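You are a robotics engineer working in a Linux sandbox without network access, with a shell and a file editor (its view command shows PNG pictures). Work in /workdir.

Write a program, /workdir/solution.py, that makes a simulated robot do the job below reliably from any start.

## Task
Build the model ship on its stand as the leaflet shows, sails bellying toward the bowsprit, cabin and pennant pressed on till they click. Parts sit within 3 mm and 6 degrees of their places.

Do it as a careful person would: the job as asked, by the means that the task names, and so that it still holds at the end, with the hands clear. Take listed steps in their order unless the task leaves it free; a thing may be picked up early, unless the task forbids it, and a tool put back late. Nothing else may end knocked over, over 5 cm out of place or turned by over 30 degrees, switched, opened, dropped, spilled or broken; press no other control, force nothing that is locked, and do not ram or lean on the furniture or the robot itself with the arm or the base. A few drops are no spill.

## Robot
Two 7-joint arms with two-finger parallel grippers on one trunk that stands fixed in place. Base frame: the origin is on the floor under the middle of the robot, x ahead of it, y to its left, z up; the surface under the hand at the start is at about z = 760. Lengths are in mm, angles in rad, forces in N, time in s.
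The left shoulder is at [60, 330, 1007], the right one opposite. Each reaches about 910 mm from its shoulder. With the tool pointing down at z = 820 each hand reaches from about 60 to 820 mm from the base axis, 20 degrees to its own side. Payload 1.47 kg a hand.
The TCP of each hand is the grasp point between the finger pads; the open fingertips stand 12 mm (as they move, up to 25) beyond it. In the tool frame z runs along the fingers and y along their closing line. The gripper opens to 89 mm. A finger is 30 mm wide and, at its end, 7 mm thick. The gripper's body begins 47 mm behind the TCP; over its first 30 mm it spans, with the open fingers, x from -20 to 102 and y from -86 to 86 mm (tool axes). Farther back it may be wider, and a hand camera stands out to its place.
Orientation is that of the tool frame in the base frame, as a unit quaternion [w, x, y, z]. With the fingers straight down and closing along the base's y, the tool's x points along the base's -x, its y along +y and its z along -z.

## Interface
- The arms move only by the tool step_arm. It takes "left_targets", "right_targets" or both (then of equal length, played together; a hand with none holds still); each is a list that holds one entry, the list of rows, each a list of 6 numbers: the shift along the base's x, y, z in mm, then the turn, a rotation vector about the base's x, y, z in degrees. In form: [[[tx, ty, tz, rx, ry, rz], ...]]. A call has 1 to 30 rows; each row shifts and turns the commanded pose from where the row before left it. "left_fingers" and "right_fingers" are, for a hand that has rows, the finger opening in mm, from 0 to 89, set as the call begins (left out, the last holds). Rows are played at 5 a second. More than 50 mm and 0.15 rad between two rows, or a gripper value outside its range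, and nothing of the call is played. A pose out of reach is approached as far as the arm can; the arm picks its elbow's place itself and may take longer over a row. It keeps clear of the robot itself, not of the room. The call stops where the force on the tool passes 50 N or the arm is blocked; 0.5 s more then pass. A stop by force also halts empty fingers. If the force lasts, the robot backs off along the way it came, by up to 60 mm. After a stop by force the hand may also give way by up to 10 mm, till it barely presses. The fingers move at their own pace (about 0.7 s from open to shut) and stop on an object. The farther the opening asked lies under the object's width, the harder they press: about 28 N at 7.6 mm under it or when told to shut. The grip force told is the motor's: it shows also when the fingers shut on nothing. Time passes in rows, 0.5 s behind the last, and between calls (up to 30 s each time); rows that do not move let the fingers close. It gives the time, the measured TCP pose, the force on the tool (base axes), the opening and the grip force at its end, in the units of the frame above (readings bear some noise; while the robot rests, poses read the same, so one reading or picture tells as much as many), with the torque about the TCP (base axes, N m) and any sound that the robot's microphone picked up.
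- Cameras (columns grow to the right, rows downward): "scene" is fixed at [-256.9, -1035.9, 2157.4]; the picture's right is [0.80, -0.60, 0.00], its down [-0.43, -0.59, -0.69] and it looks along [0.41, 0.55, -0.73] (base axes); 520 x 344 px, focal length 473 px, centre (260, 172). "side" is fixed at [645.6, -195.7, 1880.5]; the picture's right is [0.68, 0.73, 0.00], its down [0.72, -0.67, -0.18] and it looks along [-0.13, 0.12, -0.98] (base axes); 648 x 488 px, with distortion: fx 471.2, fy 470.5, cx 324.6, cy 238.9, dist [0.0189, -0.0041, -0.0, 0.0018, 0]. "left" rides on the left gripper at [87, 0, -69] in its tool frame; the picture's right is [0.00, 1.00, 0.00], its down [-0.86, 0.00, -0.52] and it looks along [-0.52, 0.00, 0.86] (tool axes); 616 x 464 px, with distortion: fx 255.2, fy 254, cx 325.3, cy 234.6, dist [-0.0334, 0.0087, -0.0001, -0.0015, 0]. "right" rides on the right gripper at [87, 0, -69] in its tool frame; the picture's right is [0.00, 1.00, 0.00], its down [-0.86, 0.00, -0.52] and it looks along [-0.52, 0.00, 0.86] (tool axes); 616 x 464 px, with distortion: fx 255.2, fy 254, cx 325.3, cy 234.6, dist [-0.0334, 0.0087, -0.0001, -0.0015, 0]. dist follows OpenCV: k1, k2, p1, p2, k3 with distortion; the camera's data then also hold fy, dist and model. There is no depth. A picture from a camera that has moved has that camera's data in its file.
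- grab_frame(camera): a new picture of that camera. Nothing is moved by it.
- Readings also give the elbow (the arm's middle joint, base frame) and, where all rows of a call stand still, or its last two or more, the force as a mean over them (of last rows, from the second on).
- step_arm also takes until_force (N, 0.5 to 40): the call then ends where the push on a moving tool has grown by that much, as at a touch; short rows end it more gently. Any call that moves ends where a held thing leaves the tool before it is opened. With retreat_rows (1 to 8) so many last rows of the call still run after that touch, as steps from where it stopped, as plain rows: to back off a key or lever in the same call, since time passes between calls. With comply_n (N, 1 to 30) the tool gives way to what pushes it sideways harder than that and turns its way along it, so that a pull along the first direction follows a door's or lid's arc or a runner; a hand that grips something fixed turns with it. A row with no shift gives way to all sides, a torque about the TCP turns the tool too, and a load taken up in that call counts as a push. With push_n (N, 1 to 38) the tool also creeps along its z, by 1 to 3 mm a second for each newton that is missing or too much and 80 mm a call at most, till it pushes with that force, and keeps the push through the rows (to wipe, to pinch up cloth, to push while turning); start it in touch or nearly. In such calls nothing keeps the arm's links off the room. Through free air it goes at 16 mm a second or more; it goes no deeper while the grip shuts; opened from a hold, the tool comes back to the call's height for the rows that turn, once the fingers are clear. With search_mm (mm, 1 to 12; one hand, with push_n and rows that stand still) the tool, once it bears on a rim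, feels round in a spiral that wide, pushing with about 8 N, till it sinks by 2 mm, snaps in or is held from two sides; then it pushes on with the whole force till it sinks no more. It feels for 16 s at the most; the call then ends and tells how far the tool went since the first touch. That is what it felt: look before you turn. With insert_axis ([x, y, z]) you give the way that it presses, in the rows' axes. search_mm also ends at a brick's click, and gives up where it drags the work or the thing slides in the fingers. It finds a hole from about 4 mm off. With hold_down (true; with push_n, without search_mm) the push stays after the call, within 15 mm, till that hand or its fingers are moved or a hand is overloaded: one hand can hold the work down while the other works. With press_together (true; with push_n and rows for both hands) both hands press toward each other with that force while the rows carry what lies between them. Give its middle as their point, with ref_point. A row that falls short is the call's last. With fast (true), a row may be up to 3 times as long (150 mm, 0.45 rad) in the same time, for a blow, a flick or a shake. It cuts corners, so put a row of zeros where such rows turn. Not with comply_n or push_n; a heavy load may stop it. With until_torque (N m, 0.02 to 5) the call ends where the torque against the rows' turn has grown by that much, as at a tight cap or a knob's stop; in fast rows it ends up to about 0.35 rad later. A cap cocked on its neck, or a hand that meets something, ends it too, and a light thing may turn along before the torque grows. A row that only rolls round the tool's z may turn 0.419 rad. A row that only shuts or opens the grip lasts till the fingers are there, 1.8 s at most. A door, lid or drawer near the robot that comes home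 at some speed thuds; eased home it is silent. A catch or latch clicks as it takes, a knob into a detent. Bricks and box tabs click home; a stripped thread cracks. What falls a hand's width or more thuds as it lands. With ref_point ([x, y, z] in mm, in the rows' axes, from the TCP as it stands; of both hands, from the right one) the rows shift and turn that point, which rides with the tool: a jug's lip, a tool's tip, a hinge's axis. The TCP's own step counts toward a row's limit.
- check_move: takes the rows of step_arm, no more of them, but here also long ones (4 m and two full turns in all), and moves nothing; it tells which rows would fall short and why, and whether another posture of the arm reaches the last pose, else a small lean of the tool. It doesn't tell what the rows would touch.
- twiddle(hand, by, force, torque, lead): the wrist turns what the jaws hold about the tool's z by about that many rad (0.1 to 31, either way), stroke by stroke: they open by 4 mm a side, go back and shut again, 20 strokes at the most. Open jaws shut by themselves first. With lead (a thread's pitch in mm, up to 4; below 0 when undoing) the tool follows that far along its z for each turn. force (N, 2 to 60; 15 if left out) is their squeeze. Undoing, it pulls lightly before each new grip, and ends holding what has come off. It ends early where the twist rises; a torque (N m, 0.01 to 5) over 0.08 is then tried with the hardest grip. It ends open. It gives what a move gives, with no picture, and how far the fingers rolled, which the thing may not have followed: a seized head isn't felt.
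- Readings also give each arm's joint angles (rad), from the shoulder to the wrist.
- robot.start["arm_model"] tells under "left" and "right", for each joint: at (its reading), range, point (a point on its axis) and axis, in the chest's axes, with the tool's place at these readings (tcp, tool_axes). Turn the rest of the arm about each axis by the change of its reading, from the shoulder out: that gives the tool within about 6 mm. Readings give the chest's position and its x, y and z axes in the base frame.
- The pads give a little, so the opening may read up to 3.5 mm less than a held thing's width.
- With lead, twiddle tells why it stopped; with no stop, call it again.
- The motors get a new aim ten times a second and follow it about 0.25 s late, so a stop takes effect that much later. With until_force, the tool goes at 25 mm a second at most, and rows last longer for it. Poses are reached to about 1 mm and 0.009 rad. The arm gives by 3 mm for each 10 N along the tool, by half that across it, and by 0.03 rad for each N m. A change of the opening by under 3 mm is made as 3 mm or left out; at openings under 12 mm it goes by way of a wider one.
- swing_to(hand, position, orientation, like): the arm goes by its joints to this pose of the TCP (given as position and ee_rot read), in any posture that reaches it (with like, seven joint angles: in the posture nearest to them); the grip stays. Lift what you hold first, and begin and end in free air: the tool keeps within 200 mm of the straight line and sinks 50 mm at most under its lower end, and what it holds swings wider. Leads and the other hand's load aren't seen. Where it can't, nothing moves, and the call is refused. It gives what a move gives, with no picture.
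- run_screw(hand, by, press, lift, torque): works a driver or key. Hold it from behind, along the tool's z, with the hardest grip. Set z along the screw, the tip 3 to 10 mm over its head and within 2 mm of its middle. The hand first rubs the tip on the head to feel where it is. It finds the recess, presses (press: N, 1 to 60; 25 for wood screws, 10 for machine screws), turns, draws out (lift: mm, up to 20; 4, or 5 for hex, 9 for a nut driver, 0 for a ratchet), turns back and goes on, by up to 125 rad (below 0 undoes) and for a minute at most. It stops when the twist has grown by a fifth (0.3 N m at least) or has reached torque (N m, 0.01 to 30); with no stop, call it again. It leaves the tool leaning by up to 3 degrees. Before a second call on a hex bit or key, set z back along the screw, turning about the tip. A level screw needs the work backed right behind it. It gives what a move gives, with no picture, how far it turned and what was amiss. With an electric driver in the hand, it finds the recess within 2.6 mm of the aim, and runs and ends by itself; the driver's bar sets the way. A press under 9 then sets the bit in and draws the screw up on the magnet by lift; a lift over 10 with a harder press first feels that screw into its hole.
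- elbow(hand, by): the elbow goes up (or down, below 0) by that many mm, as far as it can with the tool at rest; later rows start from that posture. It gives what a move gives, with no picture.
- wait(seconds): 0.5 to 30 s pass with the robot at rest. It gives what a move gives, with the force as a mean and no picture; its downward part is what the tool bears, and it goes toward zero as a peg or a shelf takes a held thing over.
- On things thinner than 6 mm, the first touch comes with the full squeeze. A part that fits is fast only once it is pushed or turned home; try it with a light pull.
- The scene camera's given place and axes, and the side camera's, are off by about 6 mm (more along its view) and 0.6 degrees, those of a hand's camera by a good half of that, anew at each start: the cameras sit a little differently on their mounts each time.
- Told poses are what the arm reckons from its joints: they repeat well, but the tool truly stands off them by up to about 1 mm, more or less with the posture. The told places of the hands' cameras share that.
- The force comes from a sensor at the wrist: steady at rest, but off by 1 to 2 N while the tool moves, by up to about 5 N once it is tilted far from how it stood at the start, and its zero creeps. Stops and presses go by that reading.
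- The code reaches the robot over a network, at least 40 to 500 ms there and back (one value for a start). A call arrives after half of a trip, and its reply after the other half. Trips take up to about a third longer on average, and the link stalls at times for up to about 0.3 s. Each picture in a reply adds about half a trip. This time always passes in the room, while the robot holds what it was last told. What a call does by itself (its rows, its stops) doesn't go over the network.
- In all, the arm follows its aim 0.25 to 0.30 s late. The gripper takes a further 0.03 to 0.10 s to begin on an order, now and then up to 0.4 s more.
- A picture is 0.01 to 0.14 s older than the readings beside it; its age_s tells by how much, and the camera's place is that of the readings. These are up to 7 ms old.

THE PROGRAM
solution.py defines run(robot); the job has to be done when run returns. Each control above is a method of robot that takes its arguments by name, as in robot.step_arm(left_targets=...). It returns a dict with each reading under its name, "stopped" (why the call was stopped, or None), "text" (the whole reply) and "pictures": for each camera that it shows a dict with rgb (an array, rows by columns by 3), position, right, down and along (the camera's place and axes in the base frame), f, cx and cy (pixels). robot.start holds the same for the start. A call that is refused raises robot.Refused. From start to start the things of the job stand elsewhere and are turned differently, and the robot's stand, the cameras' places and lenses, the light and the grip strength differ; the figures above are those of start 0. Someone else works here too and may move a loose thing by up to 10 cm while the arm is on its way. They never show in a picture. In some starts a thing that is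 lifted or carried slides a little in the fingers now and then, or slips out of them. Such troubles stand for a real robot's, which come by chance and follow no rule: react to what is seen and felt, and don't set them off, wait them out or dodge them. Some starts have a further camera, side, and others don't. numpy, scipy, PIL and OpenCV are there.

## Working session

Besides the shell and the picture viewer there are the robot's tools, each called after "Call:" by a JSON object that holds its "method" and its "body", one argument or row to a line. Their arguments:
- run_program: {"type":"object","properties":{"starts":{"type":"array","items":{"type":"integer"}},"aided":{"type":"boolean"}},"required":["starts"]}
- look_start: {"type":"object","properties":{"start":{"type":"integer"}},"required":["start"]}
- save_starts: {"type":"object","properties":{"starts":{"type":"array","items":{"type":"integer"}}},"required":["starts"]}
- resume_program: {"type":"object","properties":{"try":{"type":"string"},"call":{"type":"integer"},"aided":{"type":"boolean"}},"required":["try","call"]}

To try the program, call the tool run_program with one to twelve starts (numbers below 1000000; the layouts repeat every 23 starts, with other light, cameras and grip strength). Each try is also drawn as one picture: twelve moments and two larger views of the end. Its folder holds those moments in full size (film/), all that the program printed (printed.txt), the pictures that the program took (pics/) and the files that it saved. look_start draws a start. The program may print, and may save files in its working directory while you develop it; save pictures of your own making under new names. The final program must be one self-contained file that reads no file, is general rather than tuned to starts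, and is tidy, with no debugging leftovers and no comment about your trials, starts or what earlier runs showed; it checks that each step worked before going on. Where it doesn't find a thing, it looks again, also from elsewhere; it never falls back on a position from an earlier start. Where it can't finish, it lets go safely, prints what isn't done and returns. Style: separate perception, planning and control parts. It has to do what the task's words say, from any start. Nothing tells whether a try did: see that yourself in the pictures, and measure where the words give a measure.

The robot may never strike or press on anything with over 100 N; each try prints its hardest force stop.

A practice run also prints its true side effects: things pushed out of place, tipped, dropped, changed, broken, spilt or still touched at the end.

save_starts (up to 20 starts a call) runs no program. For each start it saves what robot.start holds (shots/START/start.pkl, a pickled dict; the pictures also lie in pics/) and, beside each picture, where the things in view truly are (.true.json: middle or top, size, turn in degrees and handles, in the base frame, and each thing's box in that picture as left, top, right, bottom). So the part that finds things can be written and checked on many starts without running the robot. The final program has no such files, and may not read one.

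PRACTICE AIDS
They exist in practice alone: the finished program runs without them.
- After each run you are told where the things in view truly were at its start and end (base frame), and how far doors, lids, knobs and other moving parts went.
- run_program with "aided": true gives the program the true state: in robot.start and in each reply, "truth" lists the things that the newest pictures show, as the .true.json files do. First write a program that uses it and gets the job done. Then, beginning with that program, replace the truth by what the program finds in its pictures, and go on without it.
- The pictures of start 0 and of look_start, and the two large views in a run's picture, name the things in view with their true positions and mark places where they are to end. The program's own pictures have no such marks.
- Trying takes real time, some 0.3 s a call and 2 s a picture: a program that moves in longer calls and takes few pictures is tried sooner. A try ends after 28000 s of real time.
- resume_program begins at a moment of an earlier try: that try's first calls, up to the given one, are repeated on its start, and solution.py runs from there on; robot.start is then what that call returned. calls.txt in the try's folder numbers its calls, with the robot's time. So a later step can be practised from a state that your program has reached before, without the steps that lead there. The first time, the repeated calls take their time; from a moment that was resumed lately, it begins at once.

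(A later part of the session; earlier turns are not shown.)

```bash
cd /workdir; mkdir -p v; python3 -c "
import pickle,numpy as np,cv2
for part,(a,b) in enumerate([(0,12),(12,23)]):
    ims=[]
    for s in range(a,b):
        d=pickle.load(open(f'shots/{s}/start.pkl','rb'))
        im=cv2.resize(d['pictures']['scene']['rgb'],(520,344)).copy()
        cv2.putText(im,str(s),(5,25),0,0.8,(255,0,255),2)
        ims.append(im)
    while len(ims)%3: ims.append(ims[0]*0)
    cv2.imwrite(f'v/scenes{part}.png',np.vstack([np.hstack(ims[i:i+3]) for i in range(0,len(ims),3)])[:,:,::-1])
"
```

```text
(no output)
```

View /workdir/v/scenes0.png

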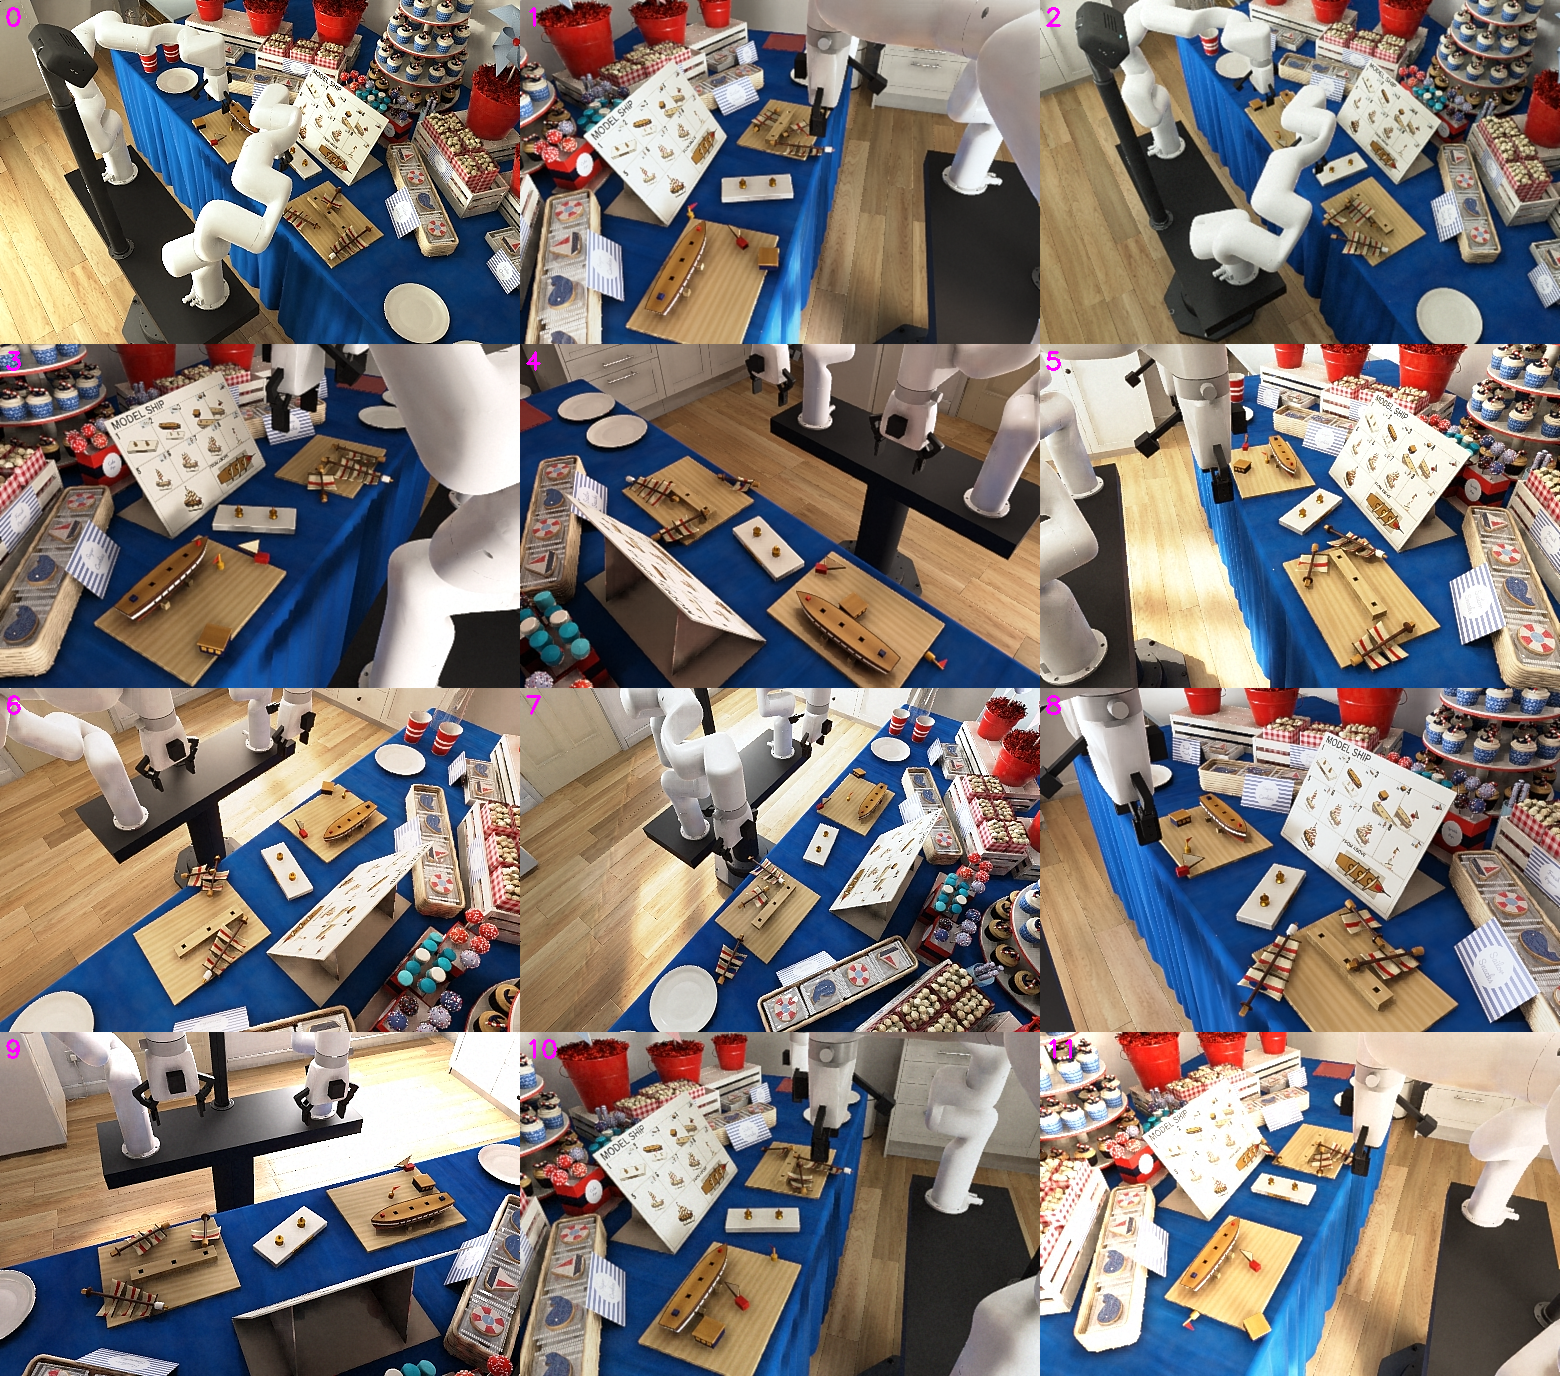

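View /workdir/v/scenes1.png

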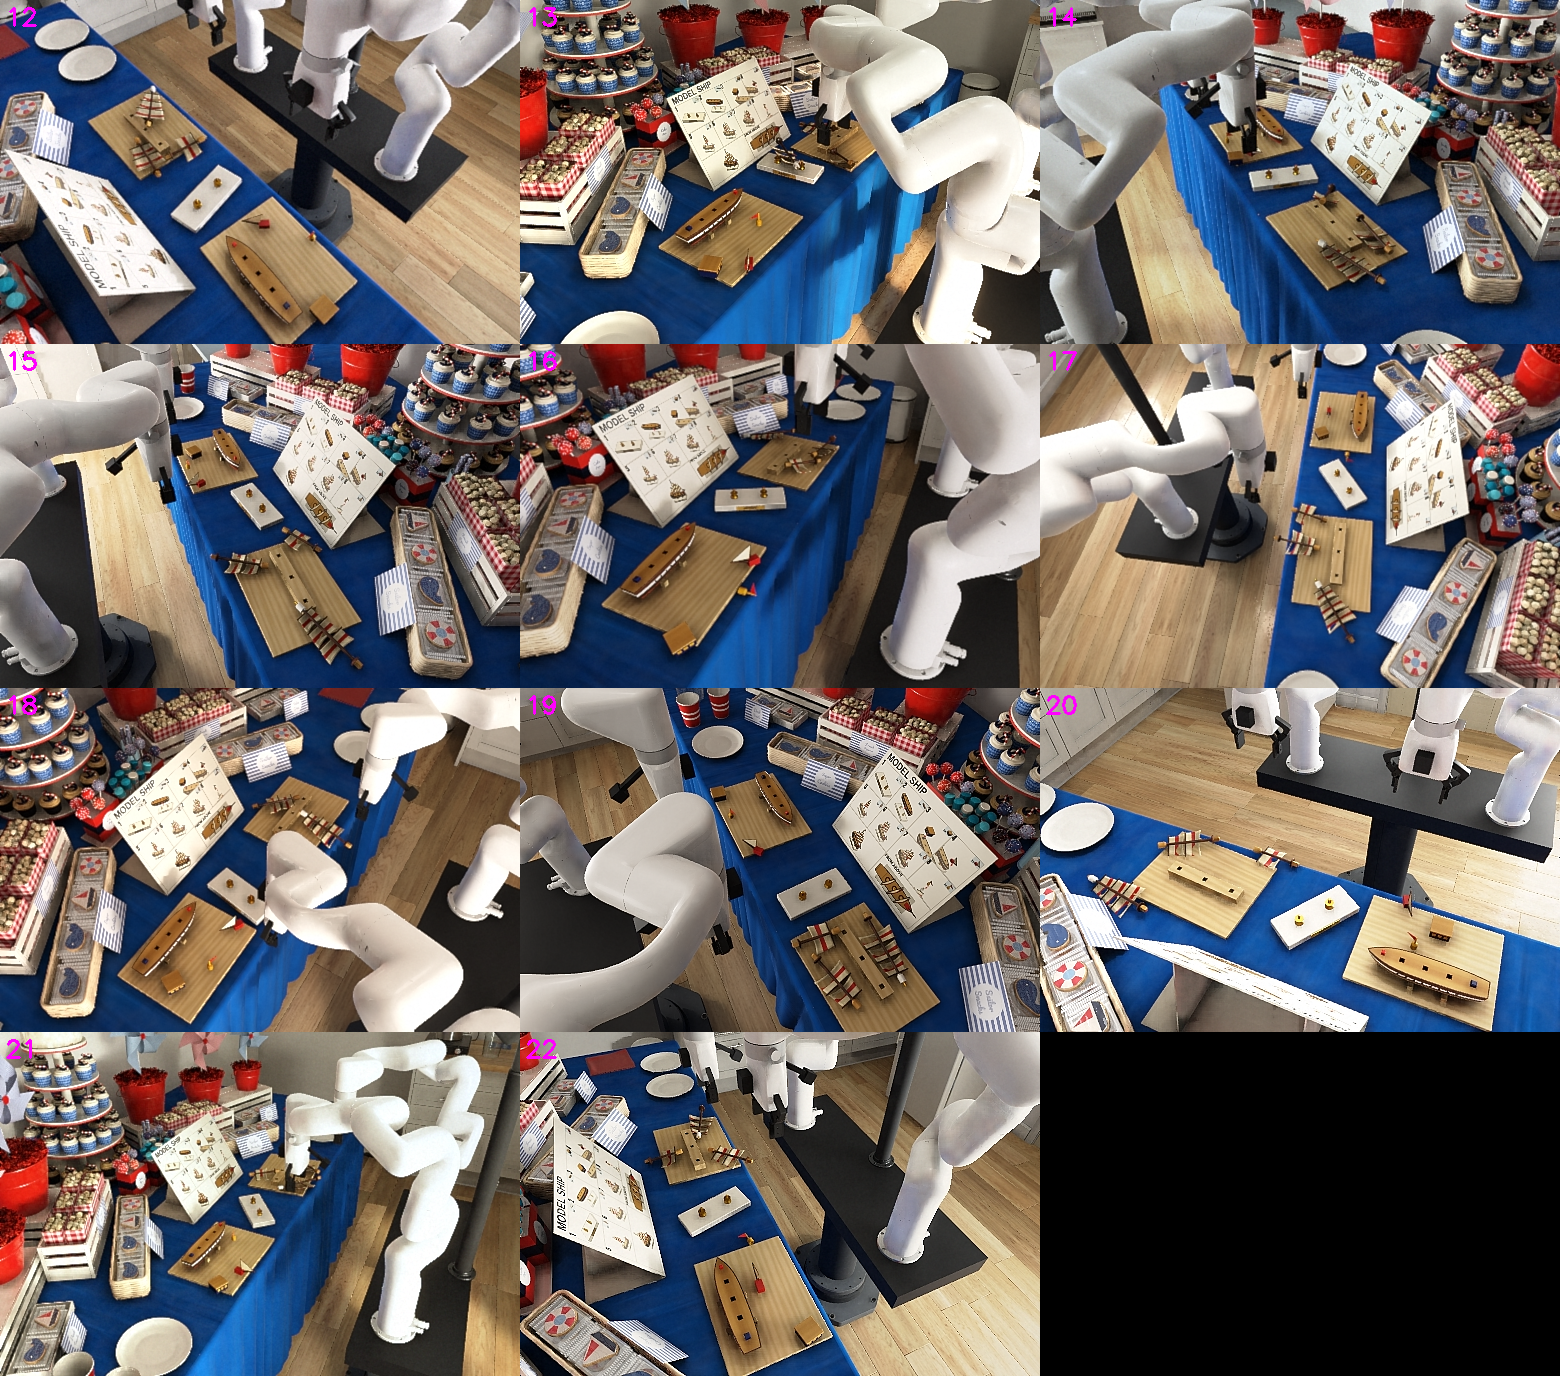

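```bash
cd /workdir; cat > dev_base.py <<'E'
import numpy as np, pickle, cv2
from scipy.spatial.transform import Rotation as Rot
def q2R(q): return Rot.from_quat([q[1],q[2],q[3],q[0]]).as_matrix()
def R2q(R):
    q=Rot.from_matrix(R).as_quat(); return [float(q[3]),float(q[0]),float(q[1]),float(q[2])]
def rot(axis,deg):
    a=np.array(axis,float); return Rot.from_rotvec(a/np.linalg.norm(a)*np.radians(deg)).as_matrix()
DOWN=np.diag([-1.,1,-1])
X,Y,Z=np.eye(3)
CAM=np.array([87.,0,-69]); CAMA=np.array([-0.517,0,0.856])
class Dev:
    def __init__(s,robot):
        s.r=robot; s.last=dict(robot.start); s.shots=[]
    def upd(s,r):
        s.last.update(r); return r
    def pose(s,h): return np.array(s.last[h+'_position'],float), q2R(s.last[h+'_ee_rot'])
    def rows(s,h,p,R,step=45,ang=8):
        p0,R0=s.pose(h); d=np.array(p)-p0; rv=np.degrees(Rot.from_matrix(R@R0.T).as_rotvec())
        n=int(max(1,np.ceil(np.linalg.norm(d)/step),np.ceil(np.linalg.norm(rv)/ang)))
        return [[float(x) for x in np.r_[d,rv]/n]]*n
    def move(s,h,p,R,fingers=None,step=45,ang=8,**kw):
        rows=s.rows(h,p,R,step,ang)
        while rows:
            a={h+'_targets':[rows[:30]]}; rows=rows[30:]
            if fingers is not None: a[h+'_fingers']=fingers
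            r=s.upd(s.r.step_arm(**a,**kw))
        p1,R1=s.pose(h)
        print('move',h,np.round(p,1),'err',np.round(p1-p,1),np.round(np.degrees(Rot.from_matrix(R1@R.T).as_rotvec()),1),r['stopped'],'F',r.get(h+'_force'),'w',r.get(h+'_gripper_width'),'J',r.get(h+'_joint angles'),list(r.get('pictures',{})),'t',r['time'])
        return r
    def shot(s,h,tag=''):
        r=s.r.grab_frame(camera=h); pic=dict(r['pictures'][h]); pic['tag']=tag; pic['cam']=h
        for a in('left','right'): pic[a+'_pose']=s.pose(a); pic[a+'_w']=s.last[a+'_gripper_width']
        pic['truth']=r.get('truth')
        s.shots.append(pic); return pic
    def save(s,name='shots.pkl'): pickle.dump(s.shots,open(name,'wb'))
def look_pose(target,dist,az,el):
    """camera at dist from target, looking along azimuth az, el degrees under the horizon"""
    R=rot(Z,az)@rot(Y,el-58.9)@DOWN
    a=R@CAMA; c=np.array(target)-a*dist
    return c-R@CAM,R
E
cat dev_base.py > solution.py; cat >> solution.py <<'E'
def run(robot):
    d=Dev(robot)
    T={t['name']:t for t in robot.start['truth']}
    print(robot.start['truth'])
    r=d.move('right',[430,-330,1080],DOWN); print(r['text']); print(r.keys())
    r=robot.grab_frame(camera='right'); print(r['text'],r.keys())
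    # leaflet
    for y,z,x in[(-60,900,880)]:
        p,R=look_pose([x,y,z],330,0,35); d.move('left',p,R); d.shot('left','leaf')
    for y,z,x in[(70,950,915),(-30,950,915),(-130,950,915),(-210,950,915),(-210,850,850),(-130,850,850),(-30,850,850),(70,850,850)]:
        p,R=look_pose([x,y,z+25],215,0,35); d.move('left',p,R); d.shot('left','leaf')
    d.move('left',[450,200,1050],DOWN)
    d.save()
E
```

```text
(no output)
```

```bash
cd /workdir; python3 -c "
import pickle,numpy as np,cv2
# leaflet corners in start 0 by triangulation (side + scene)
d=pickle.load(open('shots/0/start.pkl','rb'))['pictures']
for c in d: cv2.imwrite(f'v/s0_{c}.png',cv2.resize(d[c]['rgb'][:,:,::-1],None,fx=2,fy=2,interpolation=cv2.INTER_CUBIC))
def ray(p,u,v):
    r=p['along']+p['right']*(u-p['cx'])/p['f']+p['down']*(v-p['cy'])/p['f']; return p['position'],r/np.linalg.norm(r)
def tri(rs):
    A=sum(np.eye(3)-np.outer(r,r) for o,r in rs); b=sum((np.eye(3)-np.outer(r,r))@o for o,r in rs); return np.linalg.solve(A,b)
print(tri([ray(d['scene'],311,63),ray(d['side'],552,298)]),tri([ray(d['scene'],396,123),ray(d['side'],381,462)]),tri([ray(d['scene'],355,190),ray(d['side'],326,376)]))
"
```

```text
[ 865.50682238  120.92979004 1087.01879205] [ 883.03571039 -288.65662815 1050.17740158] [ 741.65649342 -281.60558734  780.8820774 ]
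```

```bash
cd /workdir; cat dev_base.py > solution.py; cat >> solution.py <<'E'
def run(robot):
    d=Dev(robot)
    print(robot.start['truth'])
    r=d.move('right',[430,-400,1080],DOWN); print(r['text']); print(r.keys())
    r=robot.grab_frame(camera='right'); print(r['text'],r.keys())
    n=np.array([0.47,0,0.88])
    for y,s,dist in[(-80,60,330)]+[(y,80,200) for y in(70,-30,-130,-230)]+[(y,-30,200) for y in(-230,-130,-30,70)]:
        p,R=look_pose(np.array([815,y,897])+n*s,dist,0,28); d.move('left',p,R); d.shot('left','leaf')
    d.move('left',[450,200,1050],DOWN)
    d.save()
E
```

```text
(no output)
```

Call:
{"method": "run_program", "body": {
  "starts": [0],
  "aided": true
}}

```text
start 0: the program ran to its end; ended at 20 s after 21 calls; force stops 0; side effects: none; picture: runs/003_start0/film.png
truly, at the start (base frame, mm): ship stand middle [663.0, -61.0, 784.0], turned -94.0 degrees; ship hull middle [609.0, 248.0, 796.0], turned -93.0 degrees; short mast middle [630.0, -302.0, 782.0], turned -91.0 degrees; tall mast middle [541.0, -481.0, 782.0], turned -67.0 degrees; middle mast middle [470.0, -298.0, 779.0], turned -162.0 degrees; bowsprit middle [459.0, 219.0, 799.0], turned -17.0 degrees; stern cabin middle [449.0, 358.0, 782.0], turned 77.0 degrees; pennant cap middle [540.0, 247.0, 789.0], turned -135.0 degrees; ship parts board middle [549.0, 246.0, 771.0], turned -93.0 degrees; ship parts board middle [558.0, -363.0, 774.0], turned -93.0 degrees
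truly, at the end (base frame, mm): ship stand middle [663.0, -61.0, 784.0], turned -94.0 degrees; ship hull middle [609.0, 248.0, 796.0], turned -93.0 degrees; short mast middle [630.0, -302.0, 782.0], turned -91.0 degrees; tall mast middle [541.0, -481.0, 782.0], turned -67.0 degrees; middle mast middle [470.0, -298.0, 779.0], turned -162.0 degrees; bowsprit middle [459.0, 219.0, 799.0], turned -17.0 degrees; stern cabin middle [449.0, 358.0, 782.0], turned 77.0 degrees; pennant cap middle [540.0, 247.0, 789.0], turned -135.0 degrees; ship parts board middle [549.0, 246.0, 771.0], turned -93.0 degrees; ship parts board middle [558.0, -363.0, 774.0], turned -93.0 degrees; striped menu card middle [794.0, 306.0, 802.0], turned -55.0 degrees
3, 0.0, -0.01]
right_gripper_width: 88.7
right_gripper_force: 0.0
right_joint angles: [1.196, -0.782, -0.923, 2.021, -0.599, 1.642, -2.749]
right_elbow: [32.2, -515.9, 1236.9]
right joints allow a turn about the tool's z of: [6.283, -0.873]
chest position: [-0.0, -0.1, 1007.0]
chest axes: [[1.0, 0.0, 0.0], [0.0, 1.0, 0.0], [0.0, 0.0, 1.0]]
dict_keys(['stopped', 'text', 'time', 'left_position', 'left_ee_rot', 'left_force', 'left_wrist_torque', 'left_gripper_width', 'left_gripper_force', 'left_joint angles', 'left_elbow', 'right_position', 'right_ee_rot', 'right_force', 'right_wrist_torque', 'right_gripper_width', 'right_gripper_force', 'right_joint angles', 'right_elbow', "right joints allow a turn about the tool's z of", 'chest position', 'chest axes', 'truth', 'pictures'])
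taken dict_keys(['stopped', 'text', 'taken', 'truth', 'pictures'])
move left [ 661.8  -80.  1090. ] err [0.1 0.6 0.8] [0. 0. 0.] None F [0.0, -0.3, -0.1] w 88.7 J [0.777, 0.614, -0.147, 1.019, -0.272, 1.098, -2.393] [] t 5.5
move left [ 786.    70.  1046.7] err [0.2 0.7 0.5] [-0.1  0.   0.1] None F [-0.5, -0.3, 0.0] w 88.7 J [0.468, 0.749, -0.145, 0.942, -0.117, 0.958, -2.71] [] t 7.4
move left [ 786.   -30.  1046.7] err [-1.  37.6 -0.9] [-0.1  0.  -0. ] None F [0.4, -0.4, -0.7] w 88.7 J [0.513, 1.066, -0.147, 0.379, -0.113, 1.215, -2.655] [] t 8.7
move left [ 786.  -130.  1046.7] err [ -2.  136.   -1.5] [0. 0. 0.] None F [-0.1, -0.4, 0.0] w 88.7 J [0.515, 1.073, -0.15, 0.368, -0.112, 1.222, -2.653] [] t 9.7
move left [ 786.  -230.  1046.7] err [ -3.  232.1  -1.6] [ 0.3 -0.3 -0. ] None F [-0.3, -0.2, -0.1] w 88.7 J [0.532, 1.051, -0.175, 0.415, -0.103, 1.196, -2.648] [] t 11.4
move left [ 734.3 -230.   949.9] err [ 45.8 222.5  90.4] [ 0.1 -0.4 -0.1] None F [-0.3, -0.2, 0.0] w 88.7 J [0.539, 1.096, -0.176, 0.344, -0.103, 1.222, -2.635] [] t 12.4
move left [ 734.3 -130.   949.9] err [10.  31.9 22.4] [-0.2 -0.3 -0.2] None F [-0.2, -0.2, 0.0] w 88.7 J [0.703, 1.173, -0.309, 0.407, -0.031, 1.127, -2.491] [] t 14.1
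move left [734.3 -30.  949.9] err [-0.2 -0.1  0.5] [-0.1 -0.2 -0. ] None F [0.1, -0.9, 0.2] w 88.7 J [0.778, 0.782, -0.361, 1.194, -0.047, 0.733, -2.538] [] t 15.5
move left [734.3  70.  949.9] err [ 0.3 -0.8 -1.2] [ 0.1  0.  -0.1] None F [0.0, -0.4, 0.1] w 88.7 J [0.703, 0.602, -0.375, 1.506, -0.023, 0.574, -2.686] [] t 17.7
move left [ 450  200 1050] err [0.3 1.  0.6] [-0.2  0.   0.1] None F [0.1, 0.0, -0.1] w 88.7 J [0.749, -0.251, -0.38, 2.044, -0.093, 1.332, -2.738] [] t 20.2
```

```bash
cd /workdir; ls -R runs/003_start0 | head -60; head -c 2500 runs/003_start0/printed.txt; cat runs/003_start0/calls.txt | cut -c1-200 | head; python3 -c "
import pickle,cv2,numpy as np
S=pickle.load(open('runs/003_start0/shots.pkl','rb'))
ims=[cv2.resize(s['rgb'][::-1,::-1,::-1],None,fx=2,fy=2,interpolation=cv2.INTER_CUBIC) for s in S]
for i,im in enumerate(ims): cv2.imwrite(f'v/leaf{i}.png',im)
cv2.imwrite('v/leafall.png',np.vstack([np.hstack([s['rgb'][::-1,::-1,::-1] for s in S[i:i+3]]) for i in (0,3,6)]))
"
```

```text
runs/003_start0:
calls.txt
film
film.png
pics
printed.txt
shots.pkl
solution.py

runs/003_start0/film:
00_0s.png
01_0s.png
02_6s.png
03_6s.png
04_6s.png
05_11s.png
06_11s.png
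07_18s.png
08_18s.png
09_18s.png
10_20s.png
11_20s.png

runs/003_start0/pics:
000_left.json
000_left.png
000_right.json
000_right.png
000_scene.json
000_scene.png
000_side.json
000_side.png
002_right.json
002_right.png
005_left.json
005_left.png
007_left.json
007_left.png
009_left.json
009_left.png
011_left.json
011_left.png
014_left.json
014_left.png
016_left.json
016_left.png
018_left.json
018_left.png
020_left.json
020_left.png
023_left.json
023_left.png
[{'name': 'ship stand', 'centre': [663.0, -61.0, 784.0], 'size': [200.0, 85.0, 49.0], 'yaw': -94.0, 'tilt': 0, 'foot_top_z': [760.0, 809.0]}, {'name': 'ship hull', 'centre': [609.0, 248.0, 796.0], 'size': [250.0, 56.0, 54.0], 'yaw': -93.0, 'tilt': 0, 'foot_top_z': [769.0, 823.0]}, {'name': 'short mast', 'centre': [630.0, -302.0, 782.0], 'size': [38.0, 73.0, 130.0], 'yaw': -91.0, 'tilt': 81, 'foot_top_z': [743.0, 821.0]}, {'name': 'tall mast', 'centre': [541.0, -481.0, 782.0], 'size': [41.0, 83.0, 210.0], 'yaw': -67.0, 'tilt': 93, 'foot_top_z': [750.0, 814.0]}, {'name': 'middle mast', 'centre': [470.0, -298.0, 779.0], 'size': [39.0, 78.0, 165.0], 'yaw': -162.0, 'tilt': 90, 'foot_top_z': [740.0, 818.0]}, {'name': 'bowsprit', 'centre': [459.0, 219.0, 799.0], 'size': [72.0, 18.0, 60.0], 'yaw': -17.0, 'tilt': 0, 'foot_top_z': [769.0, 829.0]}, {'name': 'stern cabin', 'centre': [449.0, 358.0, 782.0], 'size': [48.0, 46.0, 26.0], 'yaw': 77.0, 'tilt': 0, 'foot_top_z': [769.0, 795.0]}, {'name': 'pennant cap', 'centre': [540.0, 247.0, 789.0], 'size': [36.0, 15.0, 40.0], 'yaw': -135.0, 'tilt': 0, 'foot_top_z': [769.0, 809.0]}, {'name': 'ship parts board', 'centre': [549.0, 246.0, 771.0], 'size': [310.0, 240.0, 23.0], 'yaw': -93.0, 'tilt': 0, 'foot_top_z': [760.0, 783.0]}, {'name': 'ship parts board', 'centre': [558.0, -363.0, 774.0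], 'size': [310.0, 240.0, 29.0], 'yaw': -93.0, 'tilt': 0, 'foot_top_z': [760.0, 789.0]}]
move right [ 430 -400 1080] err [ 0.2  0.4 -0.6] [ 0.  -0.1 -0.1] None F [0.0, -0.2, 0.2] w 88.7 J [1.196, -0.782, -0.923, 2.021, -0.599, 1.642, -2.749] [] t 2.4
time: 2.4
left_position: [434.6, 157.2, 1034.0]
left_ee_rot: [-0.001, 0.001, 1.0, -0.001]
left_force: [0.1, -0.5, 0.0]
left_wrist_torque: [0.06, 0.01, 0.0]
left_gripper_width: 88.7
left_gripper_force: 0.1
left_joint angles: [0.696, -0.229, -0.239, 2.082, -0.054, 1.285, -2.665]
left_elbow: [55.1, 350.0, 1303.9]
right_position: [430.2, -399.6, 1079.4]
right_ee_rot: [0.001, 0.001, 1.0, 0.0]
right_force: [0.0, -0.2, 0.2]
right_wrist_torque: [0.03, 0.0, -0.01]
right_gripper_width: 88.7
right_gripper_force: 0.0
right_joint angles: [1.196, -0.782, -0.923, 2.021, -0.599, 1.642, -2.749]
right_elbow: [32.2, -515.9, 1236.9]
right joints allow a turn about the tool's z of: [6.283, -0.873]
chest position: [-0.0, -0.1, 1007.0]
chest axes: [[1.0, 0.0, 0.0], [0.0, 1.0, 0.0], [0.0, 0.0, 1.0]]
dict_keys(['stopped', 'text', 'time', 'left_position', 'left_ee_rot', 'left_force', 'left_wrist_torque', 'left_gripper_wid1 2.4 s step_arm
2 2.5 s grab_frame
3 5.5 s step_arm
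4 5.6 s grab_frame
5 7.4 s step_arm
6 7.5 s grab_frame
7 8.7 s step_arm
8 8.8 s grab_frame
9 9.7 s step_arm
10 9.8 s grab_frame
```

View /workdir/v/leafall.png

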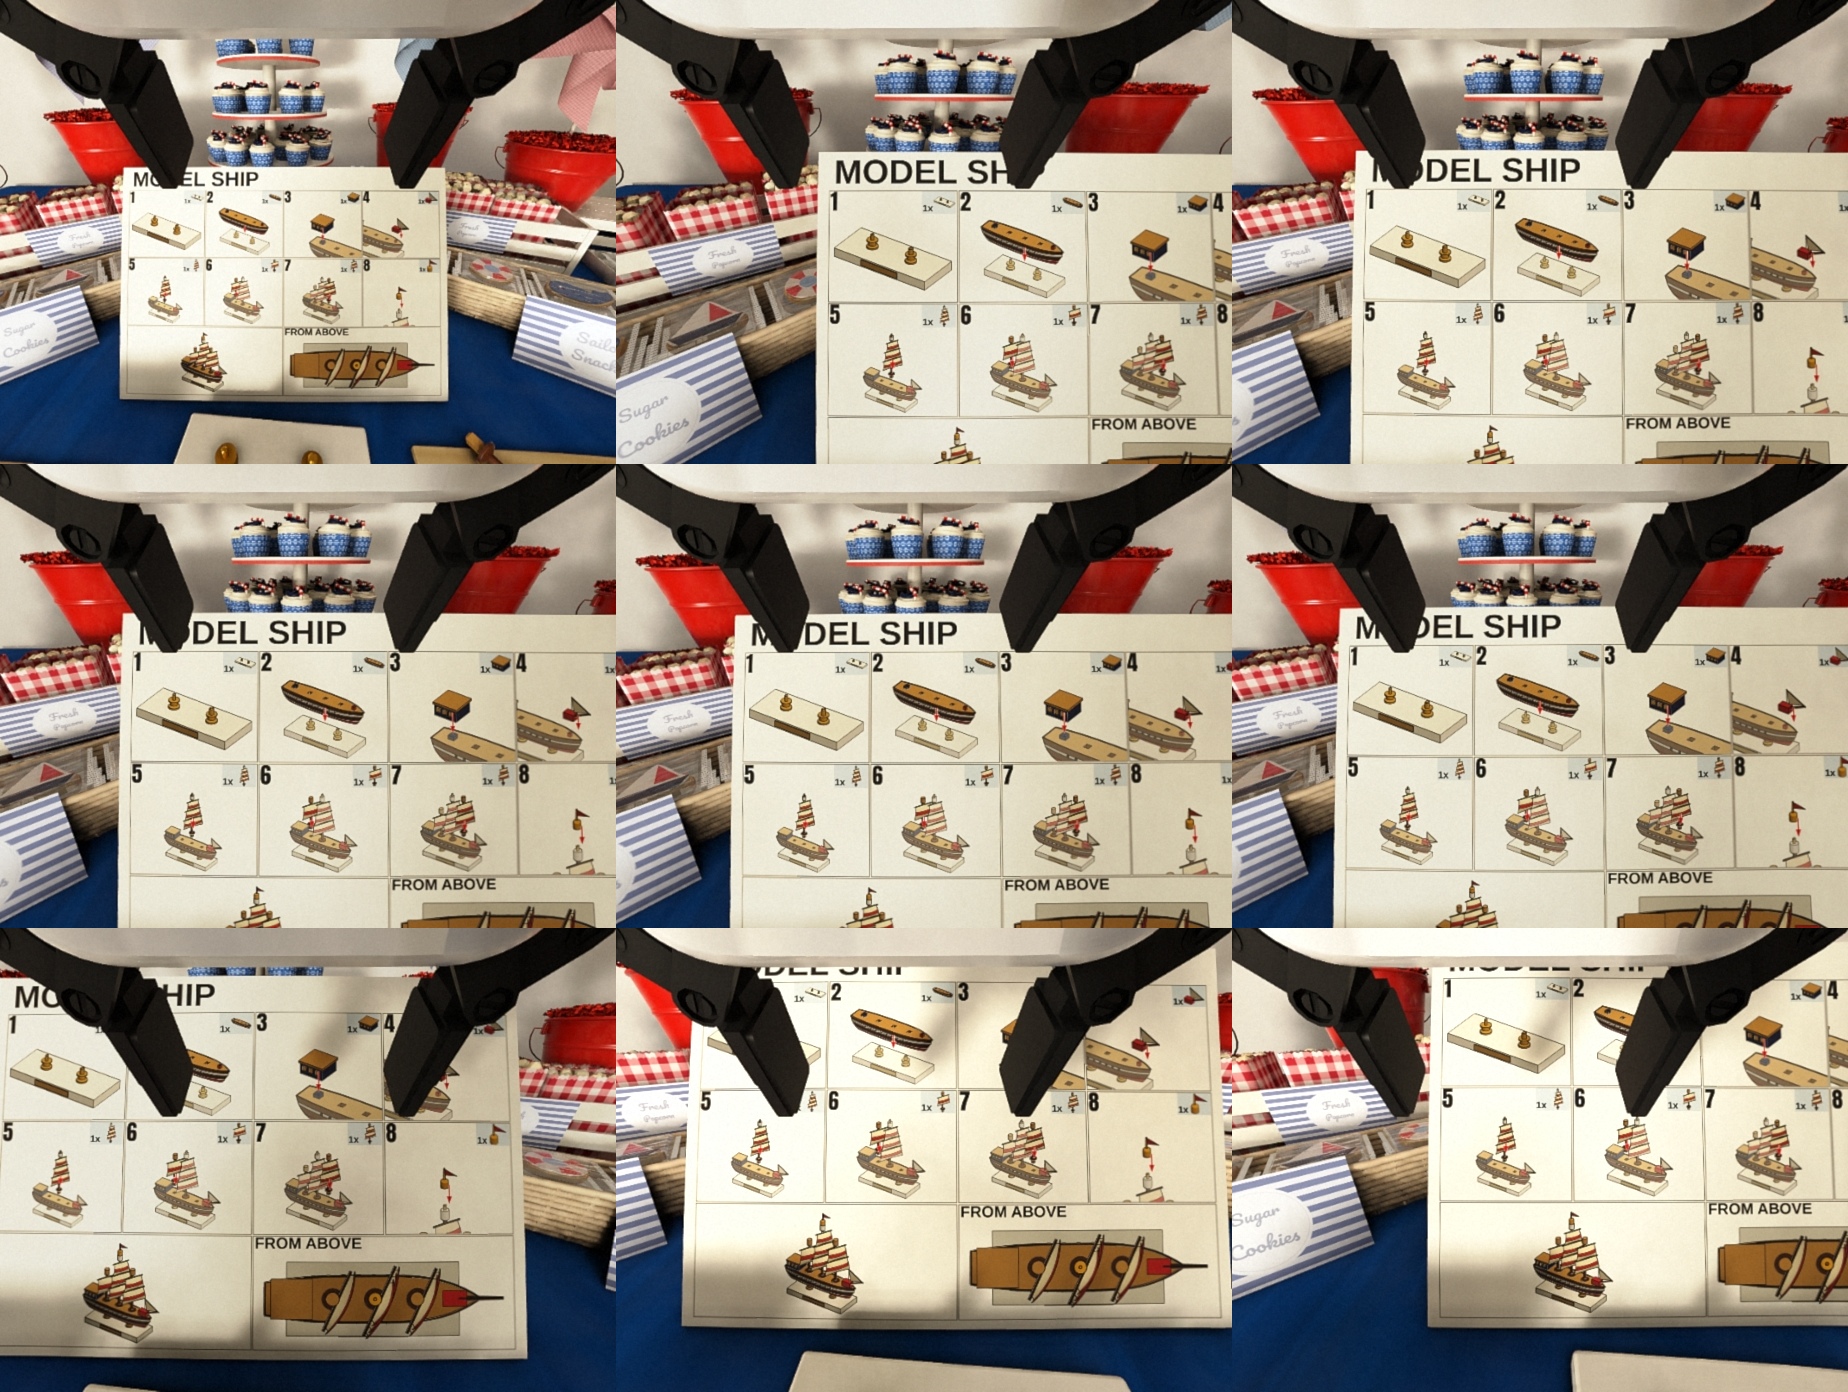

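```bash
cd /workdir; python3 -c "
import pickle,cv2,numpy as np
S=pickle.load(open('runs/003_start0/shots.pkl','rb'))
im=S[7]['rgb'][::-1,::-1,::-1][20:410,60:616]
cv2.imwrite('v/a.png',cv2.resize(im,None,fx=3,fy=3,interpolation=cv2.INTER_CUBIC))
"
```

```text
(no output)
```

View /workdir/v/a.png

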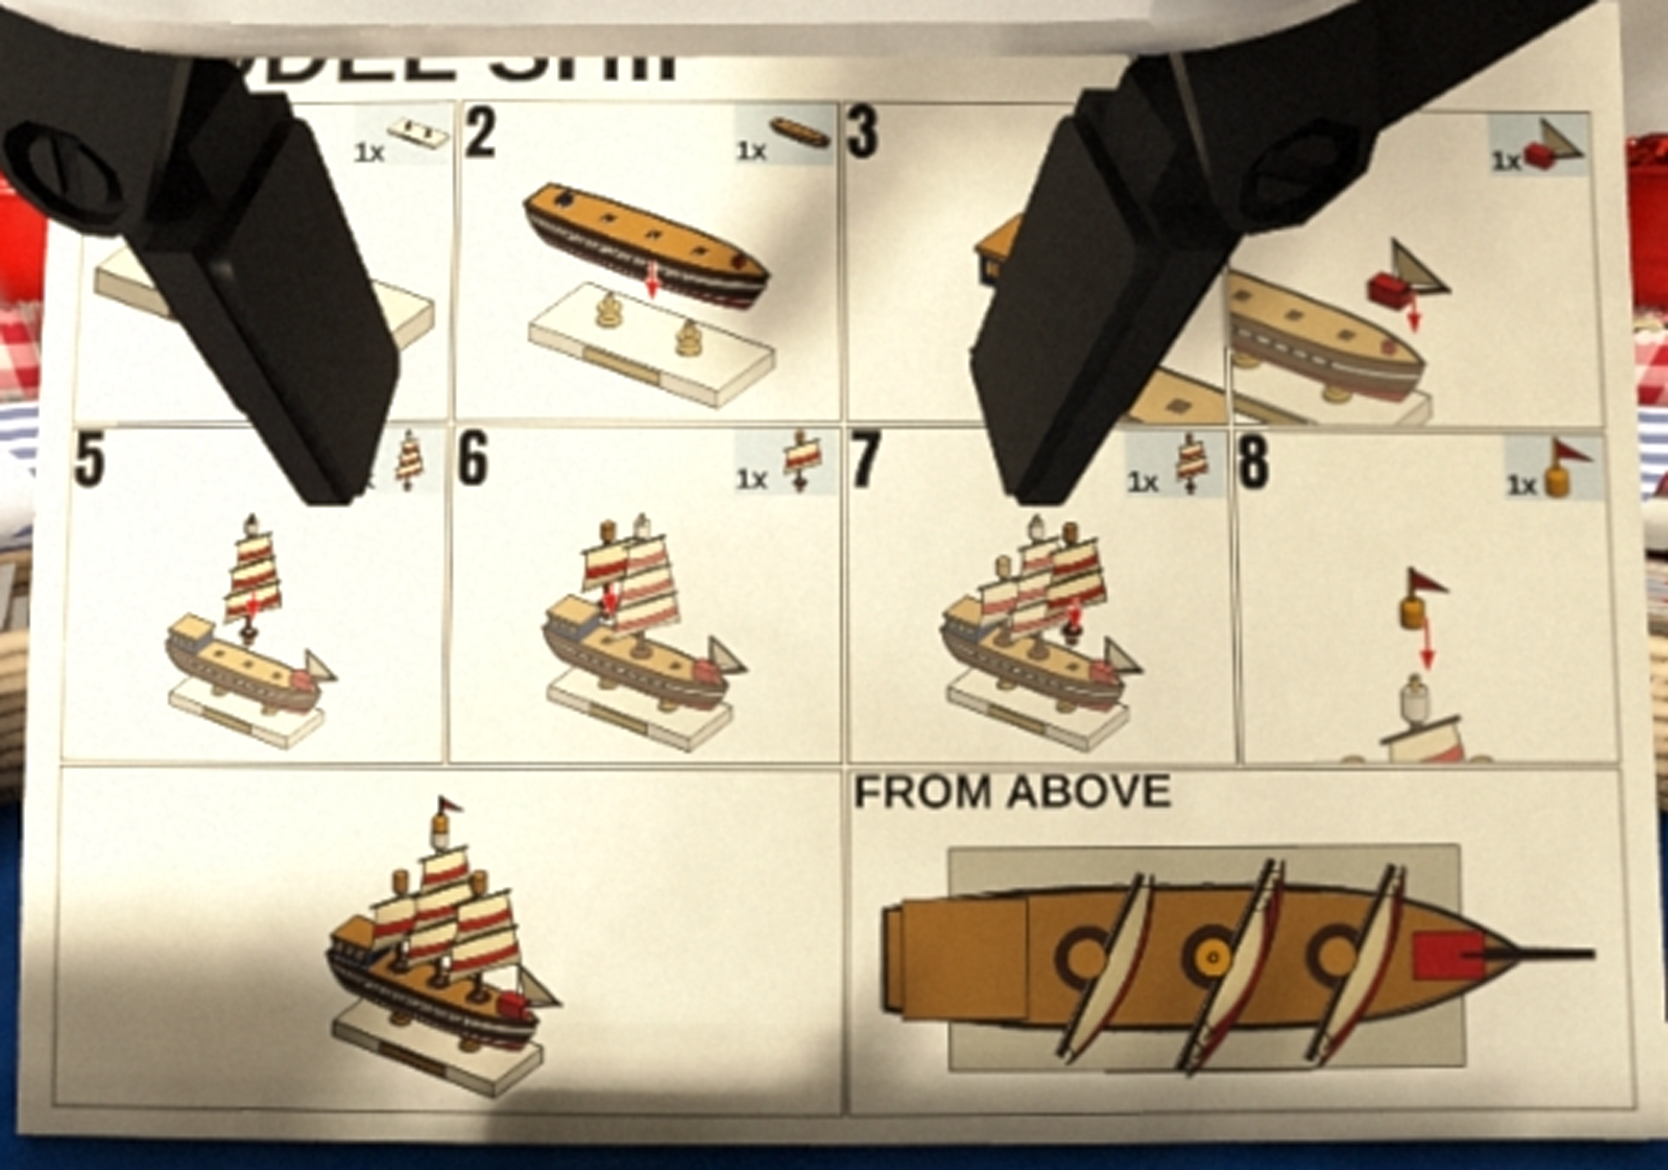

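```bash
cd /workdir; cat dev_base.py > solution.py; cat >> solution.py <<'E'
def run(robot):
    d=Dev(robot)
    d.move('right',[430,-400,1080],DOWN)
    def views(h,tag,c,vs):
        for dist,az,el in vs:
            p,R=look_pose(c,dist,az,el)
            p0,R0=d.pose(h)
            if p0[2]<930: d.move(h,[p0[0],p0[1],930],R0)
            d.move(h,[p[0],p[1],max(p[2],930)],R)
            if p[2]<930: d.move(h,p,R)
            d.shot(h,tag)
    views('left','stand',[663,-61,790],[(190,0,75),(170,0,40),(170,-40,40),(200,0,20)])
    views('left','hull',[609,248,810],[(220,0,90),(200,0,59),(200,0,30),(200,-50,45),(200,-85,45)])
    views('left','bow',[604,160,815],[(140,0,85),(140,0,45),(150,-60,59)])
    views('left','stern',[614,340,815],[(140,0,85),(140,0,45),(150,-60,59)])
    views('left','pennant',[540,247,790],[(150,0,80),(140,-45,40),(130,-45,15)])
    views('left','bowsprit',[459,219,795],[(150,0,85),(140,-60,45),(140,-107,45),(140,-107,20)])
    views('left','cabin',[449,358,782],[(140,0,85),(130,-13,40),(130,-13,18),(130,-60,30),(130,-103,20)])
    d.move('left',[450,300,1050],DOWN)
    views('right','boardB',[558,-363,775],[(300,0,80)])
    views('right','short',[630,-302,782],[(150,0,85),(150,0,50),(150,45,50),(150,-30,50)])
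    views('right','middle',[470,-298,779],[(160,0,85),(160,0,50),(160,45,50),(160,-30,50),(160,20,20)])
    views('right','tall',[541,-481,782],[(180,0,85),(180,0,50),(180,50,50),(180,100,50),(170,110,25)])
    d.move('right',[430,-400,1080],DOWN)
    d.save()
E
```

```text
(no output)
```

Call:
{"method": "run_program", "body": {
  "starts": [0],
  "aided": true
}}

```text
start 0: the program ran to its end; ended at 170 s after 163 calls; force stops 0; side effects: none; picture: runs/004_start0/film.png
truly, at the start (base frame, mm): ship stand middle [663.0, -61.0, 784.0], turned -94.0 degrees; ship hull middle [609.0, 248.0, 796.0], turned -93.0 degrees; short mast middle [630.0, -302.0, 782.0], turned -91.0 degrees; tall mast middle [541.0, -481.0, 782.0], turned -67.0 degrees; middle mast middle [470.0, -298.0, 779.0], turned -162.0 degrees; bowsprit middle [459.0, 219.0, 799.0], turned -17.0 degrees; stern cabin middle [449.0, 358.0, 782.0], turned 77.0 degrees; pennant cap middle [540.0, 247.0, 789.0], turned -135.0 degrees; ship parts board middle [549.0, 246.0, 771.0], turned -93.0 degrees; ship parts board middle [558.0, -363.0, 774.0], turned -93.0 degrees
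truly, at the end (base frame, mm): ship stand middle [663.0, -61.0, 784.0], turned -94.0 degrees; ship hull middle [609.0, 248.0, 796.0], turned -93.0 degrees; short mast middle [630.0, -302.0, 782.0], turned -91.0 degrees; tall mast middle [541.0, -481.0, 782.0], turned -67.0 degrees; middle mast middle [470.0, -298.0, 779.0], turned -162.0 degrees; bowsprit middle [459.0, 219.0, 799.0], turned -17.0 degrees; stern cabin middle [449.0, 358.0, 782.0], turned 77.0 degrees; pennant cap middle [540.0, 247.0, 789.0], turned -135.0 degrees; ship parts board middle [549.0, 246.0, 771.0], turned -93.0 degrees; ship parts board middle [558.0, -363.0, 774.0], turned -93.0 degrees; striped menu card middle [794.0, 306.0, 802.0], turned -55.0 degrees; wrapped whale biscuit middle [747.0, 497.0, 813.0], turned -54.0 degrees; wrapped whale biscuit middle [750.0, 497.0, 795.0], turned -56.0 degrees; wrapped whale biscuit middle [819.0, 401.0, 831.0], turned -53.0 degrees; wrapped lifebuoy biscuit middle [816.0, 400.0, 813.0], turned -55.0 degrees; wrapped lifebuoy biscuit middle [750.0, 498.0, 777.0], turned -57.0 degrees
[0.1 0.  0. ] None F [0.3, -0.3, -0.5] w 88.7 J [1.101, -1.641, -1.239, 2.854, -1.59, 1.127, -2.618] [] t 153.2
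move right [ 573. -481.  930.] err [ 0.9 -1.  -0.4] [0.4 0.  0.1] None F [0.2, 0.0, 0.2] w 88.7 J [2.257, -1.127, -1.719, 1.114, -1.0, 2.084, -2.901] [] t 155.7
move right [ 573.  -481.   861.1] err [ 0.2  1.4 -0.4] [-0.3  0.2  0.1] None F [-0.1, 0.4, 0.3] w 88.7 J [2.21, -1.211, -1.754, 1.243, -1.051, 1.965, -2.852] [] t 156.7
move right [ 573.2 -479.6  930. ] err [-0.5 -1.3 -0.3] [ 0.1 -0.2 -0.1] None F [-0.1, -0.2, -0.8] w 88.7 J [2.251, -1.126, -1.714, 1.127, -1.004, 2.084, -2.889] [] t 157.9
move right [ 521.9 -481.   930. ] err [0.  0.6 0.4] [-0.5 -0.2 -0. ] None F [0.2, -0.4, -0.2] w 88.7 J [1.456, -1.213, -1.316, 2.1, -1.211, 1.459, -2.674] [] t 159.7
move right [ 521.9 -481.   865.1] err [-0.4  0.6  0.5] [ 0.3 -0.   0. ] None F [-0.5, 0.4, -0.4] w 88.7 J [1.454, -1.276, -1.45, 2.166, -1.328, 1.363, -2.648] [] t 160.7
move right [ 521.5 -480.4  930. ] err [ 0.1 -1.3 -0.2] [ 0.   0.  -0.1] None F [0.2, -0.9, 0.1] w 88.7 J [1.454, -1.222, -1.318, 2.094, -1.208, 1.463, -2.679] [] t 161.8
move right [ 528.7 -495.7  930. ] err [-3.7  8.3 -0.9] [  0.2  -0.2 -25.8] None F [0.3, -0.4, -0.6] w 88.7 J [1.62, -1.663, -1.112, 2.026, -1.463, 1.866, -3.058] [] t 163.3
move right [ 528.7 -495.7  865.1] err [-3.7  7.3 63.8] [  0.2  -0.2 -25.3] None F [0.3, 0.0, -0.1] w 88.7 J [1.676, -1.768, -1.04, 2.023, -1.538, 1.974, -3.061] [] t 164.3
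move right [ 525.  -488.4  930. ] err [0.  0.2 0.1] [-0.   0.1 -0.1] None F [0.3, -0.2, -0.1] w 88.7 J [1.676, -1.765, -1.04, 2.021, -1.536, 1.974, -3.061] [] t 165.2
move right [ 544.3 -499.9  930. ] err [-19.3  11.7   0. ] [  0.1  -0.1 -75.3] None F [0.1, -0.2, -0.1] w 88.7 J [1.677, -1.765, -1.04, 2.021, -1.536, 1.974, -3.061] [] t 166.1
move right [ 544.3 -499.9  865.1] err [-19.3  11.8  64.9] [  0.1  -0.1 -75.3] None F [0.1, -0.2, -0.2] w 88.7 J [1.677, -1.765, -1.04, 2.021, -1.536, 1.974, -3.061] [] t 166.9
move right [ 555.8 -521.8  930. ] err [-30.8  33.6   0. ] [-25.2  10.5 -83.9] None F [0.3, -0.3, -0.2] w 88.7 J [1.677, -1.765, -1.04, 2.021, -1.536, 1.974, -3.061] [] t 167.8
move right [ 555.8 -521.8  845. ] err [-30.8  33.6  85. ] [-25.2  10.5 -83.9] None F [0.1, -0.1, -0.1] w 88.7 J [1.677, -1.765, -1.04, 2.021, -1.536, 1.974, -3.061] [] t 168.7
move right [ 430 -400 1080] err [ 0.7 -0.2 -1. ] [ 0.1  0.2 -0.2] None F [0.4, 0.2, -0.2] w 88.7 J [1.778, -1.389, -0.798, 1.934, -1.037, 2.187, -2.318] [] t 170.4
```

```bash
cd /workdir; cat > vw.py <<'E'
import pickle,cv2,numpy as np
def load(run,name='shots.pkl'): 
    import glob
    return pickle.load(open(glob.glob(f'runs/{run}*/{name}')[0],'rb'))
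def tile(ims,n,name,label=True):
    h=max(i.shape[0] for i in ims); w=max(i.shape[1] for i in ims)
    out=np.zeros((h*((len(ims)+n-1)//n),w*n,3),np.uint8)
    for k,i in enumerate(ims): out[k//n*h:k//n*h+i.shape[0],k%n*w:k%n*w+i.shape[1]]=i
    cv2.imwrite(name,out[:,:,::-1])
def crop(s,cx,cy,w,h,z,txt=None,flip=True,gamma=1.0):
    im=s['rgb'] if isinstance(s,dict) else s
    M=np.array([[z,0,-z*(cx-w/2)],[0,z,-z*(cy-h/2)]],float)
    o=cv2.warpAffine(im,M,(int(w*z),int(h*z)),flags=cv2.INTER_CUBIC)
    if gamma!=1: o=(255*(o/255.)**gamma).astype(np.uint8)
    if flip: o=o[::-1,::-1].copy()
    if txt is not None: cv2.putText(o,str(txt),(5,22),0,0.7,(0,255,0),2)
    return o
E
python3 -c "
from vw import *
S=load('004')
print([(i,s['tag']) for i,s in enumerate(S)])
tile([crop(S[i],325,235,400,260,2,i) for i in range(0,4)],2,'v/a.png')
tile([crop(S[i],325,235,400,260,2,i) for i in range(4,9)],2,'v/b.png')
"
```

```text
[(0, 'stand'), (1, 'stand'), (2, 'stand'), (3, 'stand'), (4, 'hull'), (5, 'hull'), (6, 'hull'), (7, 'hull'), (8, 'hull'), (9, 'bow'), (10, 'bow'), (11, 'bow'), (12, 'stern'), (13, 'stern'), (14, 'stern'), (15, 'pennant'), (16, 'pennant'), (17, 'pennant'), (18, 'bowsprit'), (19, 'bowsprit'), (20, 'bowsprit'), (21, 'bowsprit'), (22, 'cabin'), (23, 'cabin'), (24, 'cabin'), (25, 'cabin'), (26, 'cabin'), (27, 'boardB'), (28, 'short'), (29, 'short'), (30, 'short'), (31, 'short'), (32, 'middle'), (33, 'middle'), (34, 'middle'), (35, 'middle'), (36, 'middle'), (37, 'tall'), (38, 'tall'), (39, 'tall'), (40, 'tall'), (41, 'tall')]
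```

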